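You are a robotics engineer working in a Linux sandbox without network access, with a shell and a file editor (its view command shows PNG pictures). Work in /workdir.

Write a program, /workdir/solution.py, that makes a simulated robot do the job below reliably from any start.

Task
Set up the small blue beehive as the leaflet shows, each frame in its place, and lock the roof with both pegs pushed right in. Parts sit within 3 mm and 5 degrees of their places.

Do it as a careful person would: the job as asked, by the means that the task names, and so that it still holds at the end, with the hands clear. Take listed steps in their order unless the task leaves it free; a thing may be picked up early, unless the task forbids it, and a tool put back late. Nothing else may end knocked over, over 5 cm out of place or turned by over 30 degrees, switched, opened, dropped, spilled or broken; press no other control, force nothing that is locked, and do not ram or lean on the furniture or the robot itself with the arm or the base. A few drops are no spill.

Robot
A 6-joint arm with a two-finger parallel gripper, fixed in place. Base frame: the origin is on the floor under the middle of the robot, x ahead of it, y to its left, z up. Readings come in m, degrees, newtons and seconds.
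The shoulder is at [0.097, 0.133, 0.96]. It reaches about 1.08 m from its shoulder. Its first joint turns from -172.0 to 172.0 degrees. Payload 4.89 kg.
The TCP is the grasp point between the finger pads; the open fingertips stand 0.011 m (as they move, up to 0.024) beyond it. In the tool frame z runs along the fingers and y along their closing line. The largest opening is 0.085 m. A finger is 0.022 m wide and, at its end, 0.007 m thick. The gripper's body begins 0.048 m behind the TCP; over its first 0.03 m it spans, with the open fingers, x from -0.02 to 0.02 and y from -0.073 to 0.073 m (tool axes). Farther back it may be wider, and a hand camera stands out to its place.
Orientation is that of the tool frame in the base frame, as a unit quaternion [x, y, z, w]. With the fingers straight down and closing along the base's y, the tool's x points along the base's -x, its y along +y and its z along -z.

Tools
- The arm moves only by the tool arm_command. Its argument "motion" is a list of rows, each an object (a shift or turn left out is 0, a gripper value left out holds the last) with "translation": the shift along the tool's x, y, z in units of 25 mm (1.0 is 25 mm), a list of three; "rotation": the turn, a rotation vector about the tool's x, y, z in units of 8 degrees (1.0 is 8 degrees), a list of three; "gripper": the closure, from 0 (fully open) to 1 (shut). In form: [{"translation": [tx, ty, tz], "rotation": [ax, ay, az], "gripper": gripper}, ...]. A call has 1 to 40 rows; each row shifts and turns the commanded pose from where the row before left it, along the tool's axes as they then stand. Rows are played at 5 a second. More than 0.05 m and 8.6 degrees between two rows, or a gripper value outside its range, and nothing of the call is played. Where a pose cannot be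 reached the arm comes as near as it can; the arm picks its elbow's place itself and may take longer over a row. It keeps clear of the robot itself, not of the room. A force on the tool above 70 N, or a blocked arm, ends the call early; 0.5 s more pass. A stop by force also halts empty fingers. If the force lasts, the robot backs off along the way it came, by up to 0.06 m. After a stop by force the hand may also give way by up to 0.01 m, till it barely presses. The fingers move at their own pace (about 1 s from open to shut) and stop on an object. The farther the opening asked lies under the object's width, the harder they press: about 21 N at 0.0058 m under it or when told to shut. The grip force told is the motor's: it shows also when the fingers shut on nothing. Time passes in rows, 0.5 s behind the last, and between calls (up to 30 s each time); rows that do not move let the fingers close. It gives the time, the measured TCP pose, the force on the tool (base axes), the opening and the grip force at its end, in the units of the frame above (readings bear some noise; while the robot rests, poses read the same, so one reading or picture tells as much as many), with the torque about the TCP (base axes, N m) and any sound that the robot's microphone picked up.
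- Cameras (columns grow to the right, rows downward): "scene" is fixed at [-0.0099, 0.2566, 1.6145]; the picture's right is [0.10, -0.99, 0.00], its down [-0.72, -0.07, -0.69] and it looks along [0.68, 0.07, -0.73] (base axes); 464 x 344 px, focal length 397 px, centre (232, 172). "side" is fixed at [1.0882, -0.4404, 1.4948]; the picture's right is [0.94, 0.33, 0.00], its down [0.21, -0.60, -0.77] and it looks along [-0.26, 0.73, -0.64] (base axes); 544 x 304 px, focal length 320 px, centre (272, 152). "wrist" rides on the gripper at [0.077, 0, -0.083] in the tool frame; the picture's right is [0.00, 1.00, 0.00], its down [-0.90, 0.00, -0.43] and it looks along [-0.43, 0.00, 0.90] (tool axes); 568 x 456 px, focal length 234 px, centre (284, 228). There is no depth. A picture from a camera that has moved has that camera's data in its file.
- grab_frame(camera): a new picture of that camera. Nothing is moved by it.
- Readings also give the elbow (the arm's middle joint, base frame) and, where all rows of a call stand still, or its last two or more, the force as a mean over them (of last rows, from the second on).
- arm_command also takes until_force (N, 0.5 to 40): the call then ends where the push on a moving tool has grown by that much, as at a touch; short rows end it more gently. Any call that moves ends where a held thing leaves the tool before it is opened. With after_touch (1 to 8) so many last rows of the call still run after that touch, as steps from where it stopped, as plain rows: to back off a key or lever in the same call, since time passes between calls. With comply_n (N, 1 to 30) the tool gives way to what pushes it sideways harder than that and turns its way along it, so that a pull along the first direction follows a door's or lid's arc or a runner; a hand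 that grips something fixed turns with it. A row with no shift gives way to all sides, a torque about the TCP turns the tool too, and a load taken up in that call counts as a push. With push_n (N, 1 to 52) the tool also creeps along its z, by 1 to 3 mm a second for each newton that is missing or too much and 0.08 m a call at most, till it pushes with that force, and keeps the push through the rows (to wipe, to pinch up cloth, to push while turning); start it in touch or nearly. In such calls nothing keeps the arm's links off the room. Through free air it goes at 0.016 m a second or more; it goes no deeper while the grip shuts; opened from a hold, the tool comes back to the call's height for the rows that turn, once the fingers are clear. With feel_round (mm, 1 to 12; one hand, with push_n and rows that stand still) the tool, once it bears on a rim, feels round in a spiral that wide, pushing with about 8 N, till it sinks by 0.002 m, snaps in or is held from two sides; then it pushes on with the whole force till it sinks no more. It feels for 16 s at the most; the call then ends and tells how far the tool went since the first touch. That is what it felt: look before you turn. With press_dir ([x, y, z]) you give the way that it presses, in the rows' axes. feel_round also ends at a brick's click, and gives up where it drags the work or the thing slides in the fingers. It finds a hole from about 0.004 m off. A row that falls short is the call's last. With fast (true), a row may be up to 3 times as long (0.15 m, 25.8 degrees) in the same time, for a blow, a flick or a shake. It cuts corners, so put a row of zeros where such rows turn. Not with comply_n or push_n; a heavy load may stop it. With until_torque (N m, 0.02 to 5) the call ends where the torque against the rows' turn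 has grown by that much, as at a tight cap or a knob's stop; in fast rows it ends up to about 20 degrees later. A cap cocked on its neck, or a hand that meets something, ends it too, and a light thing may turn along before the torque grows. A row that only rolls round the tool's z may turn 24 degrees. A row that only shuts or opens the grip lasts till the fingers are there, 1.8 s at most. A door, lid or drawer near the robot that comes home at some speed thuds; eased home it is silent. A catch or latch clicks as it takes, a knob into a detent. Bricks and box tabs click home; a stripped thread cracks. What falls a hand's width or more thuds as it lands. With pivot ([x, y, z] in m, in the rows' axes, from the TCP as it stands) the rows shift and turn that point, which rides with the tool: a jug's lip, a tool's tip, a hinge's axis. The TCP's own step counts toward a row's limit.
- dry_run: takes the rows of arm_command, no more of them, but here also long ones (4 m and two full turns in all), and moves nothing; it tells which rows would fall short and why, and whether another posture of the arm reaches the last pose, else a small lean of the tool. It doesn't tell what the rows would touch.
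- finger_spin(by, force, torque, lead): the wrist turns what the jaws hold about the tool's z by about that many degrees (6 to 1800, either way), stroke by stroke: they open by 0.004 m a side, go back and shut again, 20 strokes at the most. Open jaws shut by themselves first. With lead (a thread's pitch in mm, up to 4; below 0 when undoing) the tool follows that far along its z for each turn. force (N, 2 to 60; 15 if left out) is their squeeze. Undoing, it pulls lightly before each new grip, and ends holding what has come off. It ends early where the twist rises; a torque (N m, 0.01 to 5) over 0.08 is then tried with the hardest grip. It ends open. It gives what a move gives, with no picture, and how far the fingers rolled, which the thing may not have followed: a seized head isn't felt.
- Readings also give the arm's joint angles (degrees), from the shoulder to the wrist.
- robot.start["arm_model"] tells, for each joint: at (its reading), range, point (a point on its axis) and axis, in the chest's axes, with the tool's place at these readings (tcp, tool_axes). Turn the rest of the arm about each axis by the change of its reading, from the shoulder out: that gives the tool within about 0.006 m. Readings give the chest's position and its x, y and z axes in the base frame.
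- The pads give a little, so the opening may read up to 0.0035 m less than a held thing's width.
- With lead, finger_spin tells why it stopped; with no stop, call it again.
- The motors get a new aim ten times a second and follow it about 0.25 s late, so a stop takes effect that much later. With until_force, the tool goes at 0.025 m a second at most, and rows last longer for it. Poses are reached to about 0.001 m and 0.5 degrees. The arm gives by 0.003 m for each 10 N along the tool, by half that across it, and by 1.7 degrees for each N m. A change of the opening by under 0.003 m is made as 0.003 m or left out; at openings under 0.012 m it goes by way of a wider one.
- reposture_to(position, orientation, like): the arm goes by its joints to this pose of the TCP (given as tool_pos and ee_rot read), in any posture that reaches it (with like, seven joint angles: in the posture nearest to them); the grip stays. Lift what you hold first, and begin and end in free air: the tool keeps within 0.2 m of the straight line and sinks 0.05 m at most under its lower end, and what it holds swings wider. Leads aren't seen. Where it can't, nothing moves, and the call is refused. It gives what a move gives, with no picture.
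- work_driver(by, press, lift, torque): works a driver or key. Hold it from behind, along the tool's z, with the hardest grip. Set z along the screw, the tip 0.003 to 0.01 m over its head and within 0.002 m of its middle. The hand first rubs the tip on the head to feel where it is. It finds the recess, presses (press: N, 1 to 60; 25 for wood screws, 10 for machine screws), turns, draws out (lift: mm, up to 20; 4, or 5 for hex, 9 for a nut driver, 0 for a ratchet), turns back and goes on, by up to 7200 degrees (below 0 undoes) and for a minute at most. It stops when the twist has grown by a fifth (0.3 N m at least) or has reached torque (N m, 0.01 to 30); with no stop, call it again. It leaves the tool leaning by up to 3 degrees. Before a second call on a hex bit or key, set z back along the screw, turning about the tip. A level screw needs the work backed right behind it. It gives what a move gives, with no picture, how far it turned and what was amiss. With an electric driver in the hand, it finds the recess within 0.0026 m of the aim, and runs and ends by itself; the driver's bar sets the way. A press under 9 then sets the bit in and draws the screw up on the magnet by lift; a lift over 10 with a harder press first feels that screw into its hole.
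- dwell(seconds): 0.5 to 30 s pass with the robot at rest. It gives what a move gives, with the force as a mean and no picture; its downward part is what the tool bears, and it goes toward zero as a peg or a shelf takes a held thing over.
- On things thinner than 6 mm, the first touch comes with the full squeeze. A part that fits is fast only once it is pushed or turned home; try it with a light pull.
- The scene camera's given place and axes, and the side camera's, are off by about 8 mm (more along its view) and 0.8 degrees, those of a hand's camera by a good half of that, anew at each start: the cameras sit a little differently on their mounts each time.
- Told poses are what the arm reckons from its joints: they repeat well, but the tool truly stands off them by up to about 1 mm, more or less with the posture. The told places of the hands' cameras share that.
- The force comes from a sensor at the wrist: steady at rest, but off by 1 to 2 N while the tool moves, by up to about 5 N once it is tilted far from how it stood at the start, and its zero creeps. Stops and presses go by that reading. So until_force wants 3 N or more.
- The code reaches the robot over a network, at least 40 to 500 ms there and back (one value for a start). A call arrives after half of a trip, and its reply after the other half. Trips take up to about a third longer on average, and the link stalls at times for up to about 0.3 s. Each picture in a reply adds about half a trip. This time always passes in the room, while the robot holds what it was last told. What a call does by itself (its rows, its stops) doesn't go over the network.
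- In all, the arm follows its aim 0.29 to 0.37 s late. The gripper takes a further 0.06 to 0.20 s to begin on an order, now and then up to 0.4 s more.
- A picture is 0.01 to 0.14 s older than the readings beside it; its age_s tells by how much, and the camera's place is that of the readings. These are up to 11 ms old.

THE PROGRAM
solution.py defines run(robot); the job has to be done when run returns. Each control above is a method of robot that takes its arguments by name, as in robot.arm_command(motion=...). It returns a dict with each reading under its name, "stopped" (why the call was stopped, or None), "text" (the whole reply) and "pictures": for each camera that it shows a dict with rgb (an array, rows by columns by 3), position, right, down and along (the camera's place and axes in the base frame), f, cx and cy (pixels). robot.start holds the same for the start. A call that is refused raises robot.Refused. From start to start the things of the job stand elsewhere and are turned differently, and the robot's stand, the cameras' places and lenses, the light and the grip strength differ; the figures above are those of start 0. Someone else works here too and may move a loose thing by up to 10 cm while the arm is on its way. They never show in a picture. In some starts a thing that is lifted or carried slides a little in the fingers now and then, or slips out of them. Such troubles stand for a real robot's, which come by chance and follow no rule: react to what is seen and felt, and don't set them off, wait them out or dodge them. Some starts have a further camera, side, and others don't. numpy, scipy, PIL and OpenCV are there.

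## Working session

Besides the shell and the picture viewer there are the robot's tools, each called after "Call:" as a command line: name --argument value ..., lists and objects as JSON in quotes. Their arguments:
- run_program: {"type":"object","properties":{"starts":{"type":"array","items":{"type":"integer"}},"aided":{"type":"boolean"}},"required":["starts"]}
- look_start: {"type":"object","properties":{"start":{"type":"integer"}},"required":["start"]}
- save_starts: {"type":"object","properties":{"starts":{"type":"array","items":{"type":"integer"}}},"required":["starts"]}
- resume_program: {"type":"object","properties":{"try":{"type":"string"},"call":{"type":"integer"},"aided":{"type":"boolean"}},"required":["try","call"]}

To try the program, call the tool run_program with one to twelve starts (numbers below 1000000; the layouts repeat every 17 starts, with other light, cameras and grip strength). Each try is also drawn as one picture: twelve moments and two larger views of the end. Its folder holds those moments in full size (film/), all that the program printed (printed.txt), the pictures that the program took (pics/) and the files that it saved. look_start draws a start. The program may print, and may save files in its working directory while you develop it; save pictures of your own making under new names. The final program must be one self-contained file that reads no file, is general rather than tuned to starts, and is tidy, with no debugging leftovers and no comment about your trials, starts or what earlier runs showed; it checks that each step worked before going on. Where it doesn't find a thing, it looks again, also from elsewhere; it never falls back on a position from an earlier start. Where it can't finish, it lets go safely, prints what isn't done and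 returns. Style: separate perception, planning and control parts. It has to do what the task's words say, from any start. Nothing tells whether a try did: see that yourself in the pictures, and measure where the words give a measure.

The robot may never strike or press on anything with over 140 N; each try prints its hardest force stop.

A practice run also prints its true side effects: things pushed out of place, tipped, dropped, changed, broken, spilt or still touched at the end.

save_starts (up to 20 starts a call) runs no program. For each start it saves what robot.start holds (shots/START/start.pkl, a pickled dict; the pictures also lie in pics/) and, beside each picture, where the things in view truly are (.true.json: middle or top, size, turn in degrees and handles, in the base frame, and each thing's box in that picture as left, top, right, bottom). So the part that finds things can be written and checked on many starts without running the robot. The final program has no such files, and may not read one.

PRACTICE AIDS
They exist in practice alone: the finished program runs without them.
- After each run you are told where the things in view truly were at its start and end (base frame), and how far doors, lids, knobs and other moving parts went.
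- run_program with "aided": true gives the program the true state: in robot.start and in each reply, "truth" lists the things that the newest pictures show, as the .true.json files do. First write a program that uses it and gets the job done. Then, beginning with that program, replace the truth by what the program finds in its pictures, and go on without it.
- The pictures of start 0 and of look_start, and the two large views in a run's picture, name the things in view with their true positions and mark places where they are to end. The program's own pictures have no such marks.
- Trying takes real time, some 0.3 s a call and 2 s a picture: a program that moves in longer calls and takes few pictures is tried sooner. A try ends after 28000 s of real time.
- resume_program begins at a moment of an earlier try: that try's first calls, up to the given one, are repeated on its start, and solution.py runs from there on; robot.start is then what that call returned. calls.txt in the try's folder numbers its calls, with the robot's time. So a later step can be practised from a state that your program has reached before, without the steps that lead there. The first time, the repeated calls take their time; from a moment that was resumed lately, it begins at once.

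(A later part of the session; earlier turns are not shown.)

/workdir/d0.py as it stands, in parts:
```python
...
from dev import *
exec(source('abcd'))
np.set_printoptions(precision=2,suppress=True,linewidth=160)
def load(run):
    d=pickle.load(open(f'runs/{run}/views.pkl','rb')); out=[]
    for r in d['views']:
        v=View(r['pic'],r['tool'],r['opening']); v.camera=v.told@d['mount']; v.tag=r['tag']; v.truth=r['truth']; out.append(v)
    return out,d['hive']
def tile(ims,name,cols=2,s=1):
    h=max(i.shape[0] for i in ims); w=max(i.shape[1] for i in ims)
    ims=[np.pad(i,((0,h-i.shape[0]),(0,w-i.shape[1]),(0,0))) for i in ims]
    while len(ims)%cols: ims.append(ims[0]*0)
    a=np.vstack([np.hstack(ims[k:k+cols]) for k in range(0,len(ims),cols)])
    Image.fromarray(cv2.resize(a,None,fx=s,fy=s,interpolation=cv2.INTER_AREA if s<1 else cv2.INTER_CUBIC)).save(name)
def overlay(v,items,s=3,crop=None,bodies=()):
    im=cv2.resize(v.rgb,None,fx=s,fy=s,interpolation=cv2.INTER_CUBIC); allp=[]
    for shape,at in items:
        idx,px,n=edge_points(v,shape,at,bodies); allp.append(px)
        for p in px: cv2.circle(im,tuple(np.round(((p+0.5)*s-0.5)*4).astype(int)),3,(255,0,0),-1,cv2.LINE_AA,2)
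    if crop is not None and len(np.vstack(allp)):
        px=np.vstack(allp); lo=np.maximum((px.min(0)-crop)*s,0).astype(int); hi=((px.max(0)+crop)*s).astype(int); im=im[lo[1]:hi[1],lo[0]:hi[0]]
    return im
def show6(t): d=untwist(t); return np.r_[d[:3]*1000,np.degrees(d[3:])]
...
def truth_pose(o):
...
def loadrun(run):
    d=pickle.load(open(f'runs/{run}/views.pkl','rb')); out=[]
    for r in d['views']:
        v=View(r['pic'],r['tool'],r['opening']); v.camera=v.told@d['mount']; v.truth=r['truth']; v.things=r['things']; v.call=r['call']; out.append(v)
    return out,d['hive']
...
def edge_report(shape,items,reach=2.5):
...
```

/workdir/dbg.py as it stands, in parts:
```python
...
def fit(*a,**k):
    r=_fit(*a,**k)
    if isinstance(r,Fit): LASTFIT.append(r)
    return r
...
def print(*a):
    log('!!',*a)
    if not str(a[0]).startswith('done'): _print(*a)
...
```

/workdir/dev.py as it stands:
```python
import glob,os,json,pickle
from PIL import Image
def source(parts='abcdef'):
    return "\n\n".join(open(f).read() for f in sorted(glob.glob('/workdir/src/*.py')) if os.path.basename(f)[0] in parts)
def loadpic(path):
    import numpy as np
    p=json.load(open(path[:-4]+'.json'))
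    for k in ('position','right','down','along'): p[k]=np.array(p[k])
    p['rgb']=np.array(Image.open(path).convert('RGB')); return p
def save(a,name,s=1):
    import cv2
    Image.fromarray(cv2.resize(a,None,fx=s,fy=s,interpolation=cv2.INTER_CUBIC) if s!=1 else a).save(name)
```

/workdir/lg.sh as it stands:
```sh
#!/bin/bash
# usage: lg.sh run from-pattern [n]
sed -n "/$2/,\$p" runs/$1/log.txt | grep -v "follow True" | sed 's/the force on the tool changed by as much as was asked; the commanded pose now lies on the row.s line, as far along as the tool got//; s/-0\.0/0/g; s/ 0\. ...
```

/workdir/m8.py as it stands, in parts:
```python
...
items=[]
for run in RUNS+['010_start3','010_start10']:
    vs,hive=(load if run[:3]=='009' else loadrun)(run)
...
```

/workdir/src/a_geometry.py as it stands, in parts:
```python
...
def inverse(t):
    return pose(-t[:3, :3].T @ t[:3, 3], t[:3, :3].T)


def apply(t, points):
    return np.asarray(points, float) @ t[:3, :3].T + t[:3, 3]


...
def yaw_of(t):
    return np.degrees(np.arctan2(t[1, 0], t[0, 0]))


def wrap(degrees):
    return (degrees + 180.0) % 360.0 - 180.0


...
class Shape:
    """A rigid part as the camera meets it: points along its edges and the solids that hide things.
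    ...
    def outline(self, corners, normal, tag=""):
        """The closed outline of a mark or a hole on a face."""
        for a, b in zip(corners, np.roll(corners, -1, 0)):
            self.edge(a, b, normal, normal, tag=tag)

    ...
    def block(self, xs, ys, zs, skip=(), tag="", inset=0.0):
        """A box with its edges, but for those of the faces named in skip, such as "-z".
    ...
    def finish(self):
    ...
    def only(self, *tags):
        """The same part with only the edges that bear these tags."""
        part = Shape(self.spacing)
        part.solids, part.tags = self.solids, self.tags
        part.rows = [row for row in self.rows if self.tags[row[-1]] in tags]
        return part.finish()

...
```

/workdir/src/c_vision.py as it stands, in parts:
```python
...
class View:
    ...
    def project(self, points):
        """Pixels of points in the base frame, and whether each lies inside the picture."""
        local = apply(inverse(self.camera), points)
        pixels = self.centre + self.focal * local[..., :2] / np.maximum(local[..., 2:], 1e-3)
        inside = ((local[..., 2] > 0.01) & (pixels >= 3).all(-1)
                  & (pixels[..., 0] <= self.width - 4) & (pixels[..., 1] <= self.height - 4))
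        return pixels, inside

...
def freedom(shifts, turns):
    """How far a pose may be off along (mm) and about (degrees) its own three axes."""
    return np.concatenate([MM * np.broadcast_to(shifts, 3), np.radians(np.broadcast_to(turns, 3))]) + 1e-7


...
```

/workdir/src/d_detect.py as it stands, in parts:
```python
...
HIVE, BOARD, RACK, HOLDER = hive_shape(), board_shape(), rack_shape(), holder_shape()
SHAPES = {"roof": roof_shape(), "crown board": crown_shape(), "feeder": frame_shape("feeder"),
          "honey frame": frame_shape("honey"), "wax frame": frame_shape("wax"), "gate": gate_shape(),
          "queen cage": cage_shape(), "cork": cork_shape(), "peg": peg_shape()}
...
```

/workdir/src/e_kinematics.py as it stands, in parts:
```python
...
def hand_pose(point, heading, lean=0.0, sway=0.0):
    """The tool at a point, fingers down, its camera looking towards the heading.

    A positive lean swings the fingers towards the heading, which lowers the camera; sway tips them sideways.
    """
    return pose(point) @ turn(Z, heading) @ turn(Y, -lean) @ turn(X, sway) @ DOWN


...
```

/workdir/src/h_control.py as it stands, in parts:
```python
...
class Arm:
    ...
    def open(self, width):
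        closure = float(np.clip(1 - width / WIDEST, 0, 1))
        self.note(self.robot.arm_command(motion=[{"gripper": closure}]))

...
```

```bash
cd /workdir && cat >> d0.py <<'E'
KIND={'red-marked honey frame':'honey frame','pale wax frame':'wax frame','frame feeder':'feeder','entrance gate':'gate','crown board':'crown board','queen cage':'queen cage','cork bung':'cork','hive roof':'roof','roof peg':'peg','hive body':'hive'}
def truth_of(v,kind,near):
    os_=[o for o in v.truth or [] if KIND.get(o['name'])==kind]
    return min(os_,key=lambda o:np.linalg.norm(np.array(o['centre'])-near),default=None)
def believed(vs,k,kind,near=None):
    """pose of the thing after view k was used (the one nearest to the tool)"""
    v=vs[min(k+1,len(vs)-1)]; near=vs[k].tool[:3,3] if near is None else near
    return min((at for n,at in v.things if n==kind),key=lambda at:np.linalg.norm(at[:3,3]-near))
def crop(v,point,half=60,s=4,items=(),bodies=()):
    im=overlay(v,items,s,bodies=bodies); c=v.project(np.array([point]))[0][0]
    im=np.pad(im,((half*s,)*2,(half*s,)*2,(0,0))); x,y=(np.clip(c,0,(v.width,v.height))*s).astype(int)
    return im[y:y+2*half*s,x:x+2*half*s]
E
cat > t1.py <<'E'
from d0 import *
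ims=[]
for run,kind,ks in (('012_start16','gate',(19,20,21)),('012_start10','feeder',(55,56,62))):
    vs,hive=loadrun(run)
    for k in ks:
        v=vs[k]; o=truth_of(v,kind,v.tool[:3,3]); print(run,k,o['centre'],o['yaw'],o['tilt'], v.tool[:3,3])
        at=truth_pose(o)
        ims.append(crop(v,apply(at,SHAPES[kind].middle)+(0,0,0.01),75 if kind=='gate' else 100,4 if kind=='gate' else 3))
tile(ims,'v/a.png',3,0.85)
E
python t1.py
```

```text
012_start16 19 [0.691, 0.288, 0.826] -45.0 0 [0.68 0.28 0.86]
012_start16 20 [0.692, 0.288, 0.79] -45.0 1 [0.68 0.28 0.82]
012_start16 21 [0.693, 0.289, 0.79] -45.0 0 [0.66 0.26 0.88]
012_start10 55 [0.322, 0.591, 0.806] -45.0 0 [0.32 0.59 0.86]
012_start10 56 [0.546, 0.324, 0.925] -45.0 0 [0.55 0.32 0.98]
012_start10 62 [0.549, 0.322, 0.827] -45.0 5 [0.55 0.32 0.96]
```

View /workdir/v/a.png

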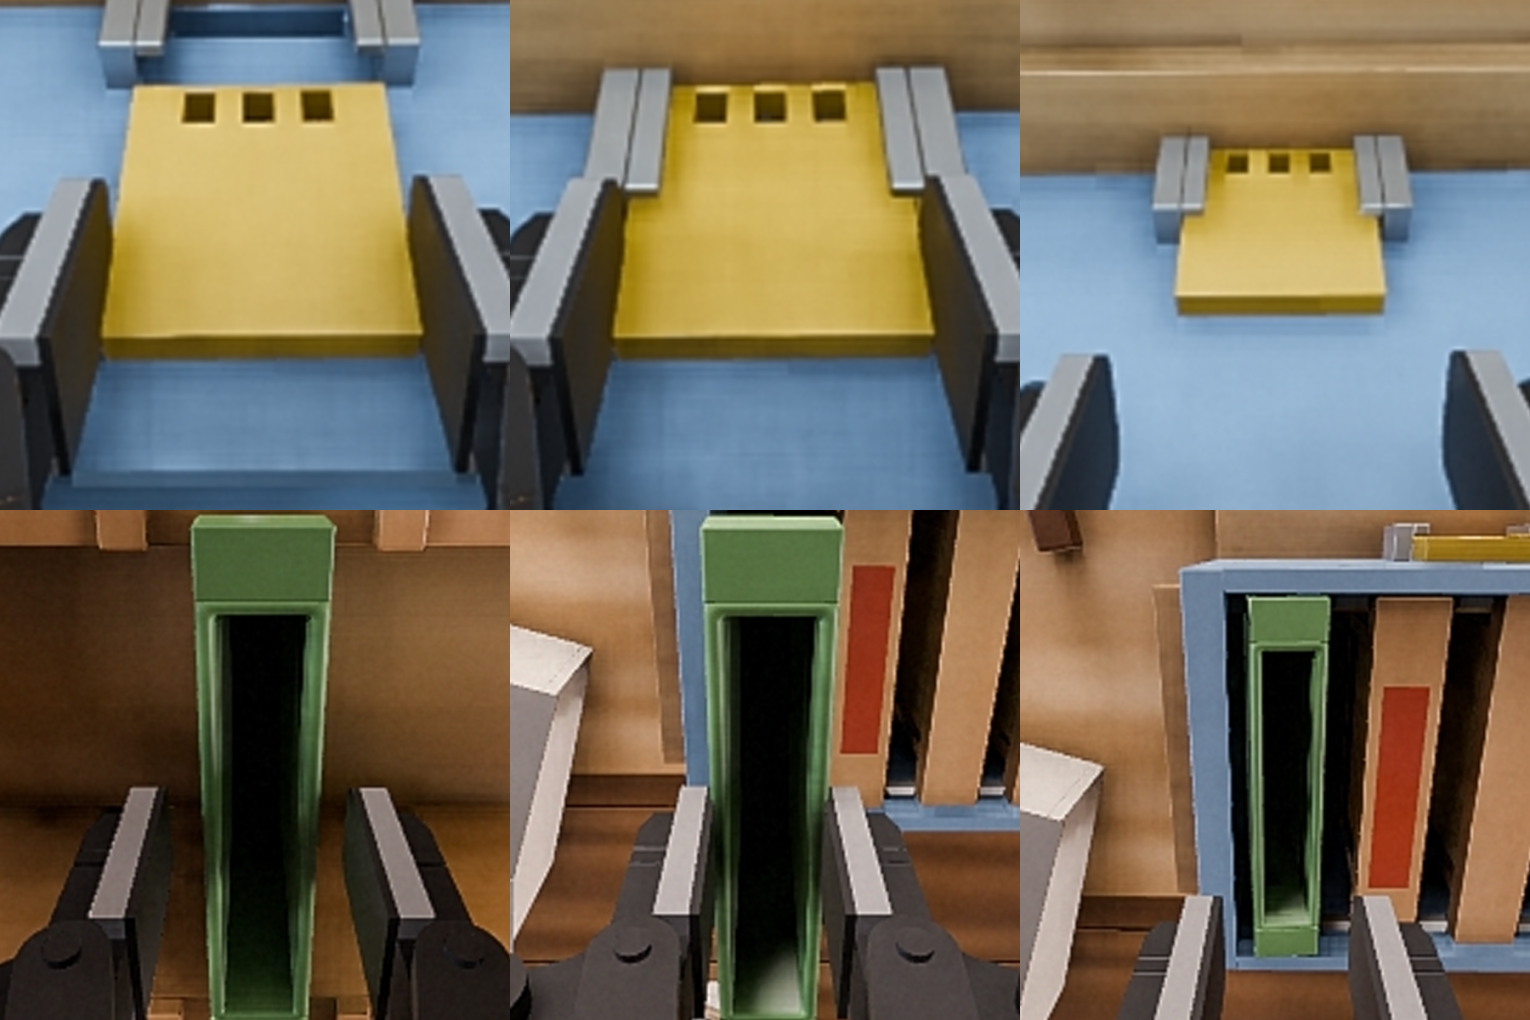

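```bash
cd /workdir && cat > t2.py <<'E'
from d0 import *
import sys
run,kind=sys.argv[1:3]; ks=range(int(sys.argv[3]),int(sys.argv[4])+1)
vs,hive=loadrun(run)
for k in ks:
    v=vs[k]; o=truth_of(v,kind,v.tool[:3,3])
    h=[at for n,at in v.things if n=='hive'][0]
    if o is None: print(k,'-'); continue
    c=apply(inverse(h),o['centre'])*1000
    print(k,'call',v.call,'truth in H',c.round(1),'yaw',round(wrap(o['yaw']-yaw_of(h))),'tilt',o['tilt'],'| tool',show6(inverse(h)@v.tool@inverse(hand_pose((0,0,0),90))).round(1),'w %.1f'%(v.opening*1000), '| in tool',(apply(inverse(v.tool),o['centre'])*1000).round(1))
E
python t2.py 012_start10 feeder 54 64; python t2.py 012_start3 peg 86 94;  python t2.py 012_start3 roof 79 92; ./lg.sh 012_start0 "== queen" 70
```

```text
== queen cage in the slot #192 t=381
   plan staging cost 0.6 w30 open44 at [445.8 -43.7 -6.7 -11.5 85.4 12.3]
   track queen cage v[71] True d=[0 -0.3 -1.0 0.8 0 -0.1] 0.75/142
   #197 feel True left=[0.6 0.3 -0.1 -0.2 0 0] F=[-1.4  1.1 -0.3] M=[-0.15 -0.19  01]
   track queen cage v[72] True d=[0.2 -0.2 1.2 -0.1 0 0] 0.85/140
   #199 shut 30.0
   #200 feel True left=[0.4 0.5 -0.4 0 0 -0.1] F=[-0.9  0.6 -0.7] M=[07 -0.13  02]
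   track_held queen cage v73 True d=[0.7 0.1 -0.1 0.1 -0.4 0] 0.82/82 0.82/82 0.77/81 0.70/82 0.82/82 0.82/82 0.88/82
   #205 stopped=stopped in row 18:  F=[-1.2  1.3  0.5] M=[-0.12 -0.14  03] w=0.03 {}
   #205 feel False left=[0.9 -0.7 2.9 -0.3 0.2 0.1] F=[-1.2  1.3  0.5] M=[-0.12 -0.14  03]
   track_held queen cage v74 True d=[-0.3 0 -0.1 0.1 0.2 0] 0.82/82 0.79/82 0.84/82 0.84/80 0.72/76 0.91/76 0.73/77
   track_placed queen cage v[75] True d=[-0.4 0.6 0.1 0.4 0.2 0] 0.84/142 0.87/141 0.47/141 0.43/141
   let_go False off=[-0.4 0.6 0.1 0.4 0.2 0]
   plan queen cage in the slot cost 3.7 w36 open50 at [-86.6 -164.5 4.7 0.4 86.3 -0.4]
   track queen cage v[76] True d=[-0.1 0.3 -0.7 0.4 0 0] 0.94/132
   #214 feel True left=[-0.5 -0.8 0.1 0.1 0 -0.3] F=[-0.9 -2.9  1.5] M=[ 0.25 -0.21 -0.24]
   track queen cage v[77] True d=[-0.1 -0.6 0 -0.4 0 0] 0.81/132
   #216 shut 35.9
   #217 feel True left=[-0.8 -0.7 -0.2 0 0 0] F=[-0.4 -2.5  1.2] M=[ 0.21 -0.13 -0.2 ]
   track_held queen cage v78 True d=[0.6 -0.1 -0.6 -0.1 -0.7 0] 0.92/106
   track hive v[78] None d=[0 0 0 0 0 0] 00/0
   track crown board v[78] True d=[-0.2 0 -0.5 0 0 0] 0.89/237
   track_held queen cage v79 True d=[-1.3 0 -0.1 0 1.3 0] 0.98/106
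   track hive v[79] True d=[0.1 0.1 -0.1 0 0 0] 1.00/49
   track crown board v[79] True d=[0.3 0.3 -0.1 0 0 0.2] 0.82/288
   #223 feel True left=[0.7 -0.1 0.6 -0.2 -0.2 0.2] F=[-1.8  1.1 -0.9] M=[-0.17 -0.24  06]
   track_held queen cage v80 True d=[1.4 -0.1 0.2 0 -1.6 0] 1.00/55
   track hive v[80] True d=[-0.4 0 0.8 0 0 0] 1.00/62
   track crown board v[80] True d=[0.5 -0.7 -0.9 0 0 -0.2] 0.83/236
   track hive v[81] True d=[0.6 0.2 0 0 0 0] 0.51/206 0.42/210 0.38/191 0.41/232
   track crown board v[81] True d=[-0.5 0.4 -0.1 0 0 0] 0.93/320
   track_placed queen cage v[81] True d=[0.2 -0.3 0.3 0.3 -0.2 -0.2] 1.00/77 0.42/83 0.43/83 0.27/91
   let_go True off=[0.2 -0.3 0.3 0.3 -0.2 -0.2]
!! done: queen cage in the slot
== roof on the hive #227 t=467
!! roof on the hive: the front of the roof was not seen
!! roof on the hive: the front of the roof was not seen
!! roof on the hive: the front of the roof was not seen
!! gave up: too many tries
!! not done: roof on the hive, left peg in, right peg inTraceback (most recent call last):
  File "/workdir/t2.py", line 10, in <module>
    print(k,'call',v.call,'truth in H',c.round(1),'yaw',round(wrap(o['yaw']-yaw_of(h))),'tilt',o['tilt'],'| tool',show6(inverse(h)@v.tool@inverse(hand_pose((0,0,0),90))).round(1),'w %.1f'%(v.opening*1000), '| in tool',(apply(inverse(v.tool),o['centre'])*1000).round(1))
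                                                                                                                                                  ^^^^^^^^^
NameError: name 'hand_pose' is not defined
Traceback (most recent call last):
  File "/workdir/t2.py", line 10, in <module>
    print(k,'call',v.call,'truth in H',c.round(1),'yaw',round(wrap(o['yaw']-yaw_of(h))),'tilt',o['tilt'],'| tool',show6(inverse(h)@v.tool@inverse(hand_pose((0,0,0),90))).round(1),'w %.1f'%(v.opening*1000), '| in tool',(apply(inverse(v.tool),o['centre'])*1000).round(1))
                                                                                                                                                  ^^^^^^^^^
NameError: name 'hand_pose' is not defined
Traceback (most recent call last):
  File "/workdir/t2.py", line 10, in <module>
    print(k,'call',v.call,'truth in H',c.round(1),'yaw',round(wrap(o['yaw']-yaw_of(h))),'tilt',o['tilt'],'| tool',show6(inverse(h)@v.tool@inverse(hand_pose((0,0,0),90))).round(1),'w %.1f'%(v.opening*1000), '| in tool',(apply(inverse(v.tool),o['centre'])*1000).round(1))
                                                                                                                                                  ^^^^^^^^^
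NameError: name 'hand_pose' is not defined
```

```bash
cd /workdir && sed -i "s/exec(source('abcd'))/exec(source('abcdefg'))/" d0.py && python t2.py 012_start10 feeder 54 64; python t2.py 012_start3 peg 86 94;  python t2.py 012_start3 roof 81 92
```

```text
54 call 143 truth in H [-274.8   30.1   54.8] yaw 0 tilt 0 | tool [-275.    30.9  182.9   -0.3   -0.    -0.2] w 35.6 | in tool [ -0.   -0.1 128.1]
55 call 146 truth in H [-274.8   30.1   54.8] yaw 0 tilt 0 | tool [-274.3   29.9  113.    -0.3   -0.    -0.2] w 35.6 | in tool [-0.6  0.6 58.1]
56 call 150 truth in H [ 72.3  -0.5 173.8] yaw 0 tilt 0 | tool [ 72.5   0.4 231.1  -0.5  -0.2  -0.2] w 22.1 | in tool [ 0.3  0.4 57.3]
57 call 152 truth in H [ 72.9   1.3 181.8] yaw 0 tilt 3 | tool [ 72.8  -1.5 239.4   2.4  -0.4   0.4] w 22.1 | in tool [-0.3  0.3 57.7]
58 call 154 truth in H [ 72.1   0.8 102.6] yaw 0 tilt 3 | tool [ 72.2  -1.7 160.5   2.4  -0.3   0.4] w 22.1 | in tool [-0.1  0.4 57.9]
59 call 157 truth in H [72.4  1.1 83.7] yaw 0 tilt 4 | tool [ 72.1  -1.6 141.7   3.4  -0.6   0.4] w 22.1 | in tool [ 0.8  0.3 58.1]
60 call 159 truth in H [73.9 -0.4 94.7] yaw 0 tilt 1 | tool [ 73.   -0.3 153.    0.2  -0.8  -0.1] w 22.1 | in tool [ 0.2 -0.1 58.3]
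61 call 162 truth in H [73.7 -0.2 83.2] yaw 0 tilt 1 | tool [ 73.2   0.5 140.9   0.2  -0.8  -0. ] w 22.1 | in tool [ 0.8  0.2 57.6]
62 call 165 truth in H [75.9  0.2 75.7] yaw 0 tilt 5 | tool [ 73.2  -0.1 212.2  -0.1  -0.4  -0. ] w 26.0 | in tool [ -0.6  -1.7 136.5]
63 call 168 truth in H [75.7  0.  75.6] yaw 0 tilt 5 | tool [ 72.9   0.8 210.5  -0.1   0.3  -0.1] w 36.1 | in tool [  0.6  -3.5 134.9]
64 call 171 truth in H [75.7  0.  75.6] yaw 0 tilt 5 | tool [ 72.7   1.  140.5  -0.1   0.3  -0.1] w 36.1 | in tool [ 0.9 -3.3 65. ]
86 call 240 truth in H [ 179.4 -161.7    7.9] yaw 0 tilt 0 | tool [ 143.5 -149.9   90.2   21.    16.3   74.1] w 30.4 | in tool [68.7  2.3 59. ]
87 call 243 truth in H [  92.5 -136.7    7.9] yaw 74 tilt 0 | tool [ 116.  -143.4   26.7   21.2   16.    72.6] w 30.4 | in tool [-14.3   0.2  27.3]
88 call 245 truth in H [  92.5 -136.7    7.9] yaw 74 tilt 0 | tool [ 115.5 -144.4   26.7   21.2   15.9   72.1] w 30.4 | in tool [-14.1  -0.7  27.2]
89 call 249 truth in H [ -54.5 -136.4   84.9] yaw 0 tilt 0 | tool [ -54.4 -158.8  104.1   25.    -0.5   -0.1] w 16.1 | in tool [-12.2   0.4  26.8]
90 call 251 truth in H [ -54.4 -103.    86. ] yaw -1 tilt 0 | tool [ -54.9 -125.9  104.7   24.8   -0.6   -0.5] w 16.1 | in tool [-13.   -0.1  26.6]
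91 call 254 truth in H [-53.6 -75.3  85.3] yaw 0 tilt 1 | tool [-53.8 -97.3 104.4  24.   -0.5   0.2] w 16.1 | in tool [-12.3  -0.1  26.5]
92 call 257 truth in H [-53.6 -76.6  85.5] yaw 0 tilt 7 | tool [ -54.2 -126.1  167.5   24.    -0.5    0.1] w 19.6 | in tool [-11.9   0.1  95.1]
93 call 260 truth in H [-53.5 -76.6  85.6] yaw 0 tilt 7 | tool [ -54.  -129.3  166.4   25.6   -0.6    0.1] w 29.7 | in tool [-12.6   0.4  95.6]
94 call 263 truth in H [-53.5 -76.6  85.6] yaw 0 tilt 7 | tool [ -53.1 -100.3  103.8   25.5   -0.6    0.1] w 29.7 | in tool [-13.6   0.6  26.7]
81 call 222 truth in H [300.3  89.7  59. ] yaw 133 tilt 0 | tool [300.   90.7 127.5  -0.4  -0.2  42.6] w 27.6 | in tool [ 0.4  0.6 68.5]
82 call 224 truth in H [300.3  89.7  59. ] yaw 133 tilt 0 | tool [301.9  90.5 126.4  -0.1   0.4  42.6] w 27.6 | in tool [-0.4  1.2 67.4]
83 call 229 truth in H [  1.   -0.8 217. ] yaw 1 tilt 0 | tool [  0.7  -0.3 284.7  -0.2   0.  -89.7] w 16.1 | in tool [-0.5 -0.3 67.8]
84 call 233 truth in H [  0.3   1.3 135. ] yaw 0 tilt 0 | tool [  0.3   1.2 202.4  -0.1   0.5 -90.3] w 16.1 | in tool [-0.4 -0.2 67.4]
85 call 236 truth in H [  0.3   1.3 134. ] yaw 0 tilt 0 | tool [ -0.8   0.2 272.8  -0.    0.5 -90.3] w 18.4 | in tool [ -1.8   0.4 138.9]
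86 call 240 truth in H [  0.3   1.3 134. ] yaw 0 tilt 0 | tool [ 143.5 -149.9   90.2   21.    16.3   74.1] w 30.4 | in tool [-178.9 -110.2   34.2]
87 call 243 truth in H [  0.3   1.3 134. ] yaw 0 tilt 0 | tool [ 116.  -143.4   26.7   21.2   16.    72.6] w 30.4 | in tool [-182.6 -106.5  -34.1]
88 call 245 truth in H [  0.3   1.3 134. ] yaw 0 tilt 0 | tool [ 115.5 -144.4   26.7   21.2   15.9   72.1] w 30.4 | in tool [-183.3 -106.3  -33.7]
89 call 249 truth in H [  0.3   1.3 134. ] yaw 0 tilt 0 | tool [ -54.4 -158.8  104.1   25.    -0.5   -0.1] w 16.1 | in tool [-157.7  -54.3   41. ]
90 call 251 truth in H [ -0.3   1.1 134.1] yaw 0 tilt 0 | tool [ -54.9 -125.9  104.7   24.8   -0.6   -0.5] w 16.1 | in tool [-127.9  -53.6   27.2]
91 call 254 truth in H [ -0.    1.3 134.3] yaw 0 tilt 0 | tool [-53.8 -97.3 104.4  24.   -0.5   0.2] w 16.1 | in tool [-101.9  -54.1   13.2]
92 call 257 truth in H [ -0.    1.3 134.5] yaw 0 tilt 0 | tool [ -54.2 -126.1  167.5   24.    -0.5    0.1] w 19.6 | in tool [-102.8  -53.9   82.3]
```

```bash
cd /workdir && cat > t1.py <<'E'
from d0 import *
vs,hive=loadrun('012_start10')
ims=[]
for k in (1,2,4,5,27,28):
    v=vs[k]
    ims.append(crop(v,apply(hive,(0.05 if k<20 else -0.06,0.058,0.1)),50,5))
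tile(ims,'v/a.png',3,1)
E
python t1.py; cat runs/011_start10/printed.txt | head -40
```

```text
(no output)
```

View /workdir/v/a.png

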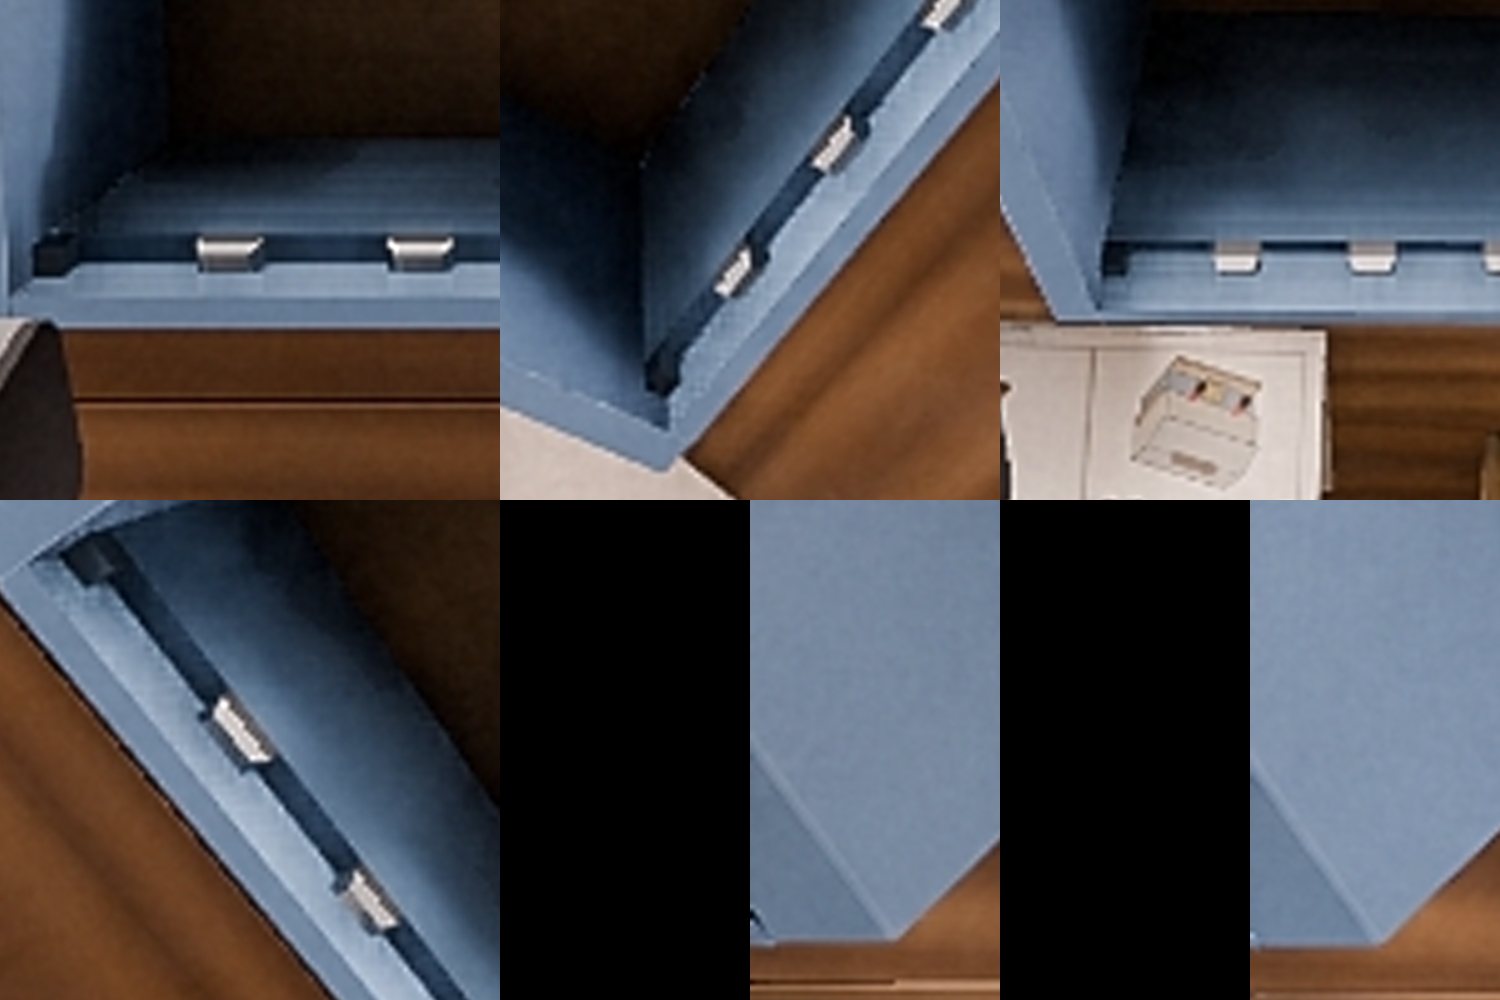

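```bash
cd /workdir && cat exp1.py; ls runs/011_start10; head -c 3500 runs/011_start10/*.txt
```

```text
import pickle
def run(robot):
    plan=Planner(robot.start); arm=Arm(robot,plan.bracket); rec=[]
    arm.follow([line(arm.at,hand_pose((0.66,0.3,1.08),45))])
    def call(tag,rows,**o):
        r=robot.arm_command(motion=rows,**o); rec.append((tag,rows,tool_pose(r),r['joint angles'],r['clock']))
    def mv(x=0,y=0,z=0): return {'translation':[x/25,y/25,z/25]}
    call('still',[mv()]*2)
    for k in range(5): call('still',[mv()]*2)
    for k in range(3):
        r=robot.dwell(seconds=1); rec.append(('dwell',[],tool_pose(r),r['joint angles'],r['clock']))
    for k in range(12): call('x.3',[mv(0.3)]+[mv()]*2)
    for k in range(8): call('y.3',[mv(0,0.3)]+[mv()]*2)
    for k in range(8): call('z1.5',[mv(0,0,1.5)]+[mv()]*2)
    for k in range(4):
        call('down',[mv(0,0,1.5)]*10+[mv()]*2,until_force=4)
        call('still',[mv()]*2)
        call('up',[mv(0,0,-1.5)]*10+[mv()]*2)
        call('still',[mv()]*2)
    for k in range(4): call('grip',[{'gripper':0.2+0.2*(k%2)}])
    pickle.dump(rec,open('rec.pkl','wb'))
calls.txt
film
film.png
pics
printed.txt
rec.pkl
solution.py
==> runs/011_start10/calls.txt <==
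1 3.9 s arm_command
2 4.9 s arm_command
3 6.0 s arm_command
4 7.1 s arm_command
5 8.2 s arm_command
6 9.2 s arm_command
7 10.3 s arm_command
8 11.9 s dwell
9 13.5 s dwell
10 15.1 s dwell
11 16.4 s arm_command
12 17.6 s arm_command
13 18.9 s arm_command
14 20.2 s arm_command
15 21.4 s arm_command
16 22.7 s arm_command
17 24.0 s arm_command
18 25.2 s arm_command
19 26.6 s arm_command
20 27.8 s arm_command
21 29.1 s arm_command
22 30.4 s arm_command
23 31.7 s arm_command
24 33.0 s arm_command
25 34.3 s arm_command
26 35.6 s arm_command
27 36.9 s arm_command
28 38.1 s arm_command
29 39.4 s arm_command
30 40.7 s arm_command
31 42.0 s arm_command
32 43.2 s arm_command
33 44.5 s arm_command
34 45.8 s arm_command
35 47.1 s arm_command
36 48.3 s arm_command
37 49.6 s arm_command
38 50.9 s arm_command
39 54.0 s arm_command
40 55.0 s arm_command
41 58.1 s arm_command
42 59.2 s arm_command
43 62.2 s arm_command
44 63.3 s arm_command
45 66.4 s arm_command
46 67.5 s arm_command
47 70.5 s arm_command
48 71.6 s arm_command
49 74.7 s arm_command
50 75.8 s arm_command
51 78.8 s arm_command
52 79.9 s arm_command
53 83.0 s arm_command
54 84.0 s arm_command
55 85.3 s arm_command
56 86.6 s arm_command
57 87.9 s arm_command
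58 89.1 s arm_command

==> runs/011_start10/printed.txt <==
```

```bash
cd /workdir && cat > t3.py <<'E'
from d0 import *
rec=pickle.load(open('runs/011_start10/rec.pkl','rb'))
for tag,rows,t,j,c in rec[8:38]:
    print(tag,(t[:3,3]*1000).round(1),np.degrees(Rotation.from_matrix(t[:3,:3]@rec[0][2][:3,:3].T).as_rotvec()).round(2),j)
E
python t3.py
```

```text
dwell [ 660.7  300.3 1079.6] [0. 0. 0.] [15.0, 23.1, 0.0, 71.2, 94.3, 89.8, -29.8]
x.3 [ 659.6  299.4 1079.7] [0. 0. 0.] [14.9, 22.9, 0.0, 71.4, 94.4, 89.8, -29.9]
x.3 [ 659.6  299.4 1079.7] [0. 0. 0.] [14.9, 22.9, 0.0, 71.4, 94.4, 89.8, -29.9]
x.3 [ 659.6  299.4 1079.6] [0. 0. 0.] [14.9, 22.9, 0.0, 71.4, 94.4, 89.8, -29.9]
x.3 [ 659.6  299.4 1079.7] [0. 0. 0.] [14.9, 22.9, 0.0, 71.4, 94.4, 89.8, -29.9]
x.3 [ 659.6  299.4 1079.7] [0. 0. 0.] [14.9, 22.9, 0.0, 71.4, 94.4, 89.8, -29.9]
x.3 [ 658.4  298.7 1079.7] [0. 0. 0.] [14.9, 22.7, 0.0, 71.7, 94.4, 89.8, -29.9]
x.3 [ 658.4  298.8 1079.7] [0. 0. 0.] [14.9, 22.7, 0.0, 71.7, 94.4, 89.8, -29.9]
x.3 [ 658.4  298.8 1079.7] [0. 0. 0.] [14.9, 22.7, 0.0, 71.7, 94.4, 89.8, -29.9]
x.3 [ 658.4  298.8 1079.7] [0. 0. 0.] [14.9, 22.7, 0.0, 71.7, 94.4, 89.8, -29.9]
x.3 [ 658.4  298.8 1079.7] [0. 0. 0.] [14.9, 22.7, 0.0, 71.7, 94.4, 89.8, -29.9]
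x.3 [ 657.4  297.7 1079.7] [0. 0. 0.] [14.8, 22.5, 0.0, 72.0, 94.5, 89.8, -30.0]
x.3 [ 657.4  297.6 1079.7] [0. 0. 0.] [14.8, 22.5, 0.0, 72.0, 94.5, 89.8, -30.0]
y.3 [ 657.4  297.6 1079.7] [0. 0. 0.] [14.8, 22.5, 0.0, 72.0, 94.5, 89.8, -30.0]
y.3 [ 657.4  297.6 1079.7] [0. 0. 0.] [14.8, 22.5, 0.0, 72.0, 94.5, 89.8, -30.0]
y.3 [ 657.4  297.6 1079.7] [0. 0. 0.] [14.8, 22.5, 0.0, 72.0, 94.5, 89.8, -30.0]
y.3 [ 656.4  298.5 1079.7] [0. 0. 0.] [14.9, 22.5, 0.0, 72.1, 94.5, 89.8, -29.9]
y.3 [ 656.4  298.5 1079.7] [0. 0. 0.] [14.9, 22.5, 0.0, 72.1, 94.5, 89.8, -29.9]
y.3 [ 656.4  298.5 1079.7] [0. 0. 0.] [14.9, 22.5, 0.0, 72.1, 94.5, 89.8, -29.9]
y.3 [ 656.4  298.5 1079.7] [0. 0. 0.] [14.9, 22.5, 0.0, 72.1, 94.5, 89.8, -29.9]
y.3 [ 655.5  298.9 1079.8] [0. 0. 0.] [15.0, 22.3, 0.0, 72.2, 94.6, 89.8, -29.8]
z1.5 [ 655.3  298.7 1078.7] [0. 0. 0.] [15.0, 22.4, 0.0, 72.4, 94.7, 89.8, -29.8]
z1.5 [ 655.4  298.9 1076.8] [0. 0. 0.] [15.0, 22.4, 0.0, 72.6, 95.0, 89.8, -29.8]
z1.5 [ 655.3  299.  1075.9] [0. 0. 0.] [15.0, 22.4, 0.0, 72.7, 95.1, 89.8, -29.8]
z1.5 [ 655.6  298.7 1073.8] [0. 0. 0.] [15.0, 22.4, 0.0, 73.0, 95.4, 89.8, -29.8]
z1.5 [ 655.4  298.7 1072.7] [0. 0. 0.] [15.0, 22.4, 0.0, 73.1, 95.6, 89.8, -29.8]
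z1.5 [ 655.3  298.9 1070.6] [0. 0. 0.] [15.0, 22.5, 0.0, 73.4, 95.9, 89.8, -29.8]
z1.5 [ 655.4  298.7 1069.8] [0. 0. 0.] [15.0, 22.5, 0.0, 73.5, 96.0, 89.8, -29.8]
z1.5 [ 655.5  298.9 1067.8] [0. 0. 0.] [15.0, 22.5, 0.0, 73.8, 96.3, 89.8, -29.8]
down [ 656.1  298.9 1053. ] [0. 0. 0.] [15.0, 22.9, 0.0, 75.4, 98.3, 89.8, -29.8]
```

```bash
cd /workdir && cat > m9.py <<'E'
from d0 import *
def gate():
    shape = Shape(2)
    shape.block((-24, 24), (-4, 4), (0, 52))
    for side in (-1,):
        for x in (-11,0,11):
            shape.outline(np.array([(x-3,4*side,2),(x+3,4*side,2),(x+3,4*side,9),(x-3,4*side,9)],float),side*Y,'hole')
    return shape.finish()
S=gate(); items=[]; ims=[]
for run in ('012_start3','012_start10','012_start0','012_start16','010_start3','010_start10'):
    vs,hive=loadrun(run)
    k=[k for k,v in enumerate(vs) if abs(v.opening-0.048)<0.001][0]
    v=vs[k]; at=[a for n,a in v.things if n=='gate'][0]
    f=fit(S.only(''),[v],at,freedom(0.4,0.3))
    print(run,k,f.support,show6(inverse(at)@f.at))
    items.append((v,f.at,())); ims.append(crop(v,apply(at,(0,0,0.02)),60,4,[(S,f.at)]))
edge_report(S,items,3)
tile(ims,'v/a.png',3)
E
python m9.py
```

```text
012_start3 19 0.9805825242718447 [ 0.1  -0.39 -0.12 -0.22  0.07 -0.06]
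012_start10 19 0.9903846153846154 [-0.54 -0.28 -0.15 -0.18  0.12 -0.04]
012_start0 19 1.0 [-0.07 -0.27 -0.06 -0.24 -0.06  0.03]
012_start16 19 1.0 [-0.43 -0.26  0.03 -0.19  0.04 -0.  ]
010_start3 19 0.9902912621359223 [ 0.16 -0.38 -0.1  -0.21  0.01 -0.02]
010_start10 19 0.9902912621359223 [-0.36 -0.57 -0.22 -0.24  0.01 -0.02]
  0          dir x at [ 0. -4.  0.] -> [-0.   -3.93 -0.21] sd [3.   1.94 1.93] 6 rms 0.12
  1          dir x at [ 0. -4. 52.] -> [ 0.   -2.72 51.58] sd [3.   1.87 0.95] 6 rms 0.08
  3          dir x at [ 0.  4. 52.] -> [ 0.    3.72 52.02] sd [3.   1.95 0.92] 6 rms 0.11
  8          dir z at [-24.  -4.  26.] -> [-23.98  -4.23  26.  ] sd [0.54 2.42 3.  ] 6 rms 0.05
 10          dir z at [24. -4. 26.] -> [23.96 -4.24 26.  ] sd [0.59 2.56 3.  ] 6 rms 0.07
 13 hole     dir z at [-8.  -4.   5.5] -> [-8.18 -3.35  5.5 ] sd [0.2  2.53 3.  ] 6 rms 0.10
 14 hole     dir x at [-11.  -4.   9.] -> [-11.    -4.34   9.97] sd [3.   2.   1.81] 6 rms 0.11
 15 hole     dir z at [-14.   -4.    5.5] -> [-13.77  -4.24   5.5 ] sd [0.33 2.51 3.  ] 6 rms 0.09
 17 hole     dir z at [ 3.  -4.   5.5] -> [ 2.89 -4.04  5.5 ] sd [0.11 2.6  3.  ] 6 rms 0.16
 18 hole     dir x at [ 0. -4.  9.] -> [ 0.   -3.8   9.47] sd [3.   1.96 1.78] 6 rms 0.08
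 19 hole     dir z at [-3.  -4.   5.5] -> [-2.77 -4.42  5.5 ] sd [0.1  2.57 3.  ] 6 rms 0.09
 21 hole     dir z at [14.  -4.   5.5] -> [13.88 -4.54  5.5 ] sd [0.36 2.6  3.  ] 6 rms 0.14
 22 hole     dir x at [11. -4.  9.] -> [11.   -4.    9.67] sd [3.   1.97 1.79] 6 rms 0.11
 23 hole     dir z at [ 8.  -4.   5.5] -> [ 8.14 -4.57  5.5 ] sd [0.22 2.59 3.  ] 6 rms 0.10
```

View /workdir/v/a.png

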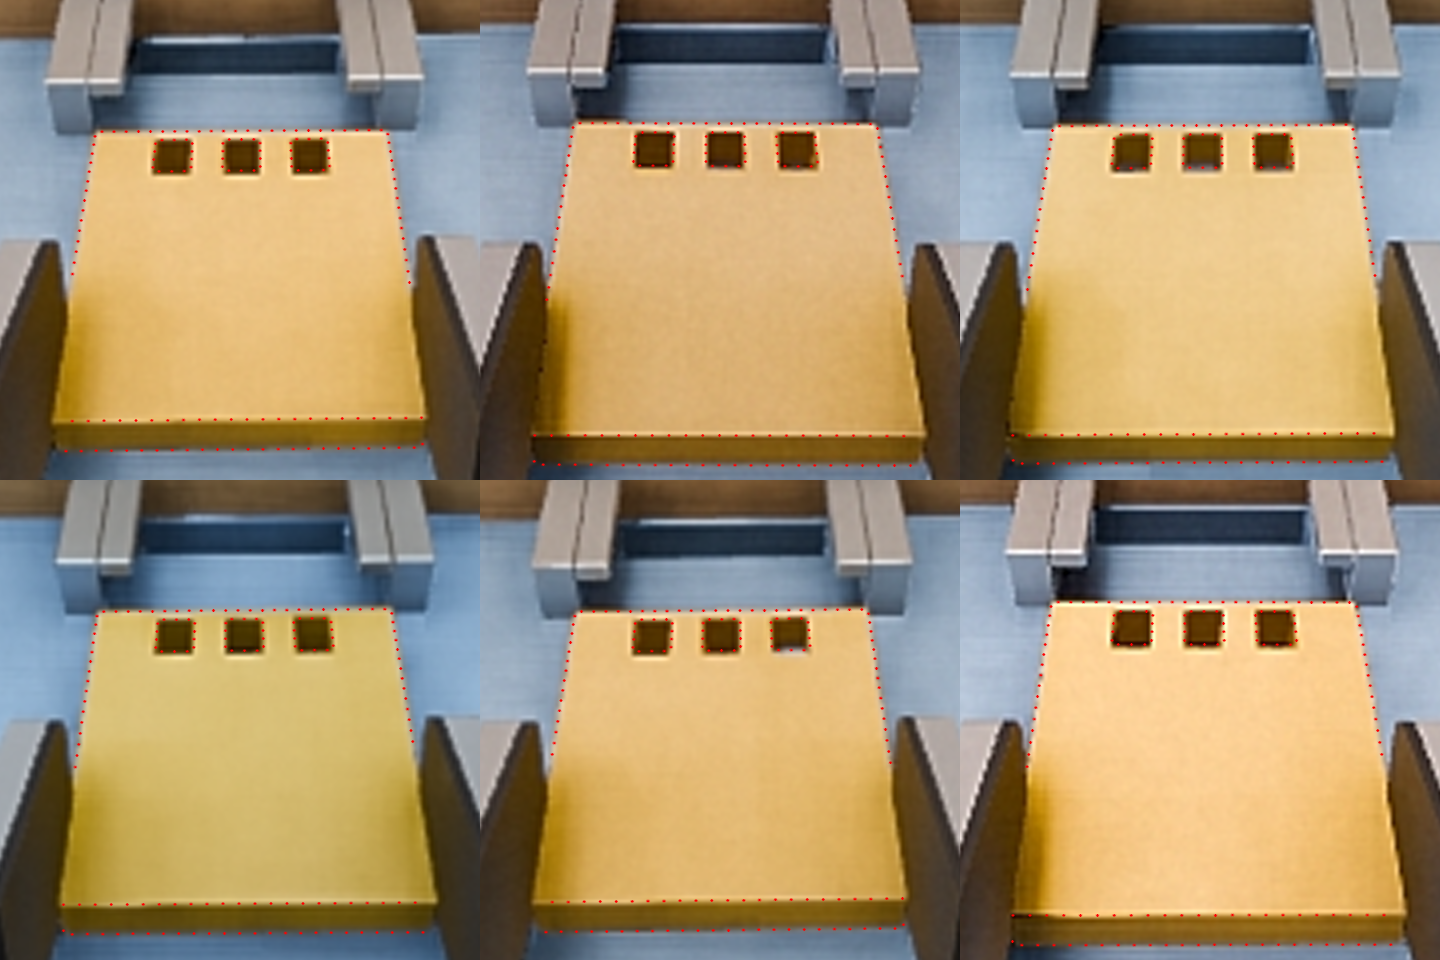

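```bash
cd /workdir && cat > m9.py <<'E'
from d0 import *
def gate():
    shape = Shape(2)
    shape.block((-24, 24), (-4, 4), (0, 52))
    for side in (-1,1):
        for x in (-11,0,11):
            shape.outline(np.array([(x-3,4*side,2),(x+3,4*side,2),(x+3,4*side,10),(x-3,4*side,10)],float),side*Y,'hole')
    return shape.finish()
S=gate(); items=[]; ims=[]
for run in ('012_start3','012_start10','012_start0','012_start16','010_start3','010_start10'):
    vs,hive=loadrun(run)
    k=[k for k,v in enumerate(vs) if abs(v.opening-0.048)<0.001][0]
    at=[a for n,a in vs[k-1].things if n=='gate'][0]; ho=[(HOLDER.solids,a) for n,a in vs[k-1].things if n=='holder']
    use=[v for v in vs[7:k] if np.linalg.norm(v.eye-at[:3,3])<0.4]
    at[2,3]=hive[2,3]
    f=fit(S,use,at,freedom((2,2,0.1),(0.05,0.05,2)),bodies=ho)
    print(run,len(use),f.support,show6(inverse(at)@f.at),[o['size'] for o in vs[k].truth if 'gate' in o['name']])
    items+=[(v,f.at,ho) for v in use]
    if run[-1] in '03' and run[2]=='2':
        for v in (use[-1],use[-3]): ims.append(crop(v,apply(at,(0,0,0.04)),55 if v is use[-1] else 37,4 if v is use[-1] else 6,[(S,f.at)],ho))
edge_report(S.only(''),items,3)
tile(ims,'v/a.png',3)
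E
python m9.py
```

```text
012_start3 7 0.9717514124293786 [ 0.   -0.11 -0.1  -0.    0.    0.16] [[0.048, 0.008, 0.052]]
012_start10 7 0.935042735042735 [-0.06 -0.66  0.04 -0.    0.   -0.34] [[0.048, 0.008, 0.052]]
012_start0 8 0.935969868173258 [-0.01 -0.2  -0.21 -0.    0.    0.09] [[0.048, 0.008, 0.052]]
012_start16 8 0.9272151898734177 [-0.13 -0.35 -0.02 -0.   -0.    0.27] [[0.048, 0.008, 0.052]]
010_start3 7 0.9736346516007532 [-0.01 -0.52  0.   -0.    0.    0.14] [[0.048, 0.008, 0.052]]
010_start10 7 0.9151103565365025 [-0.04 -0.45 -0.08 -0.   -0.    0.5 ] [[0.048, 0.008, 0.052]]
  1          dir x at [ 0. -4. 52.] -> [-0.   -4.17 52.32] sd [3.   0.07 0.06] 37 rms 0.30
  3          dir x at [ 0.  4. 52.] -> [-0.    4.03 51.76] sd [3.   0.07 0.06] 39 rms 0.23
  6          dir y at [-24.   0.  52.] -> [-23.98  -0.    51.66] sd [0.05 3.   0.11] 39 rms 0.20
  7          dir y at [24.  0. 52.] -> [24.18  0.   51.27] sd [0.07 3.   0.14] 37 rms 0.24
  8          dir z at [-24.  -4.  26.] -> [-23.98  -3.84  26.  ] sd [0.06 0.13 3.  ] 33 rms 0.26
  9          dir z at [-24.   4.  26.] -> [-23.68   3.91  26.  ] sd [0.24 0.09 3.  ] 19 rms 0.25
 10          dir z at [24. -4. 26.] -> [23.99 -3.82 26.  ] sd [0.06 0.16 3.  ] 24 rms 0.15
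 11          dir z at [24.  4. 26.] -> [23.97  3.97 26.  ] sd [0.3  0.14 3.  ] 9 rms 0.31
```

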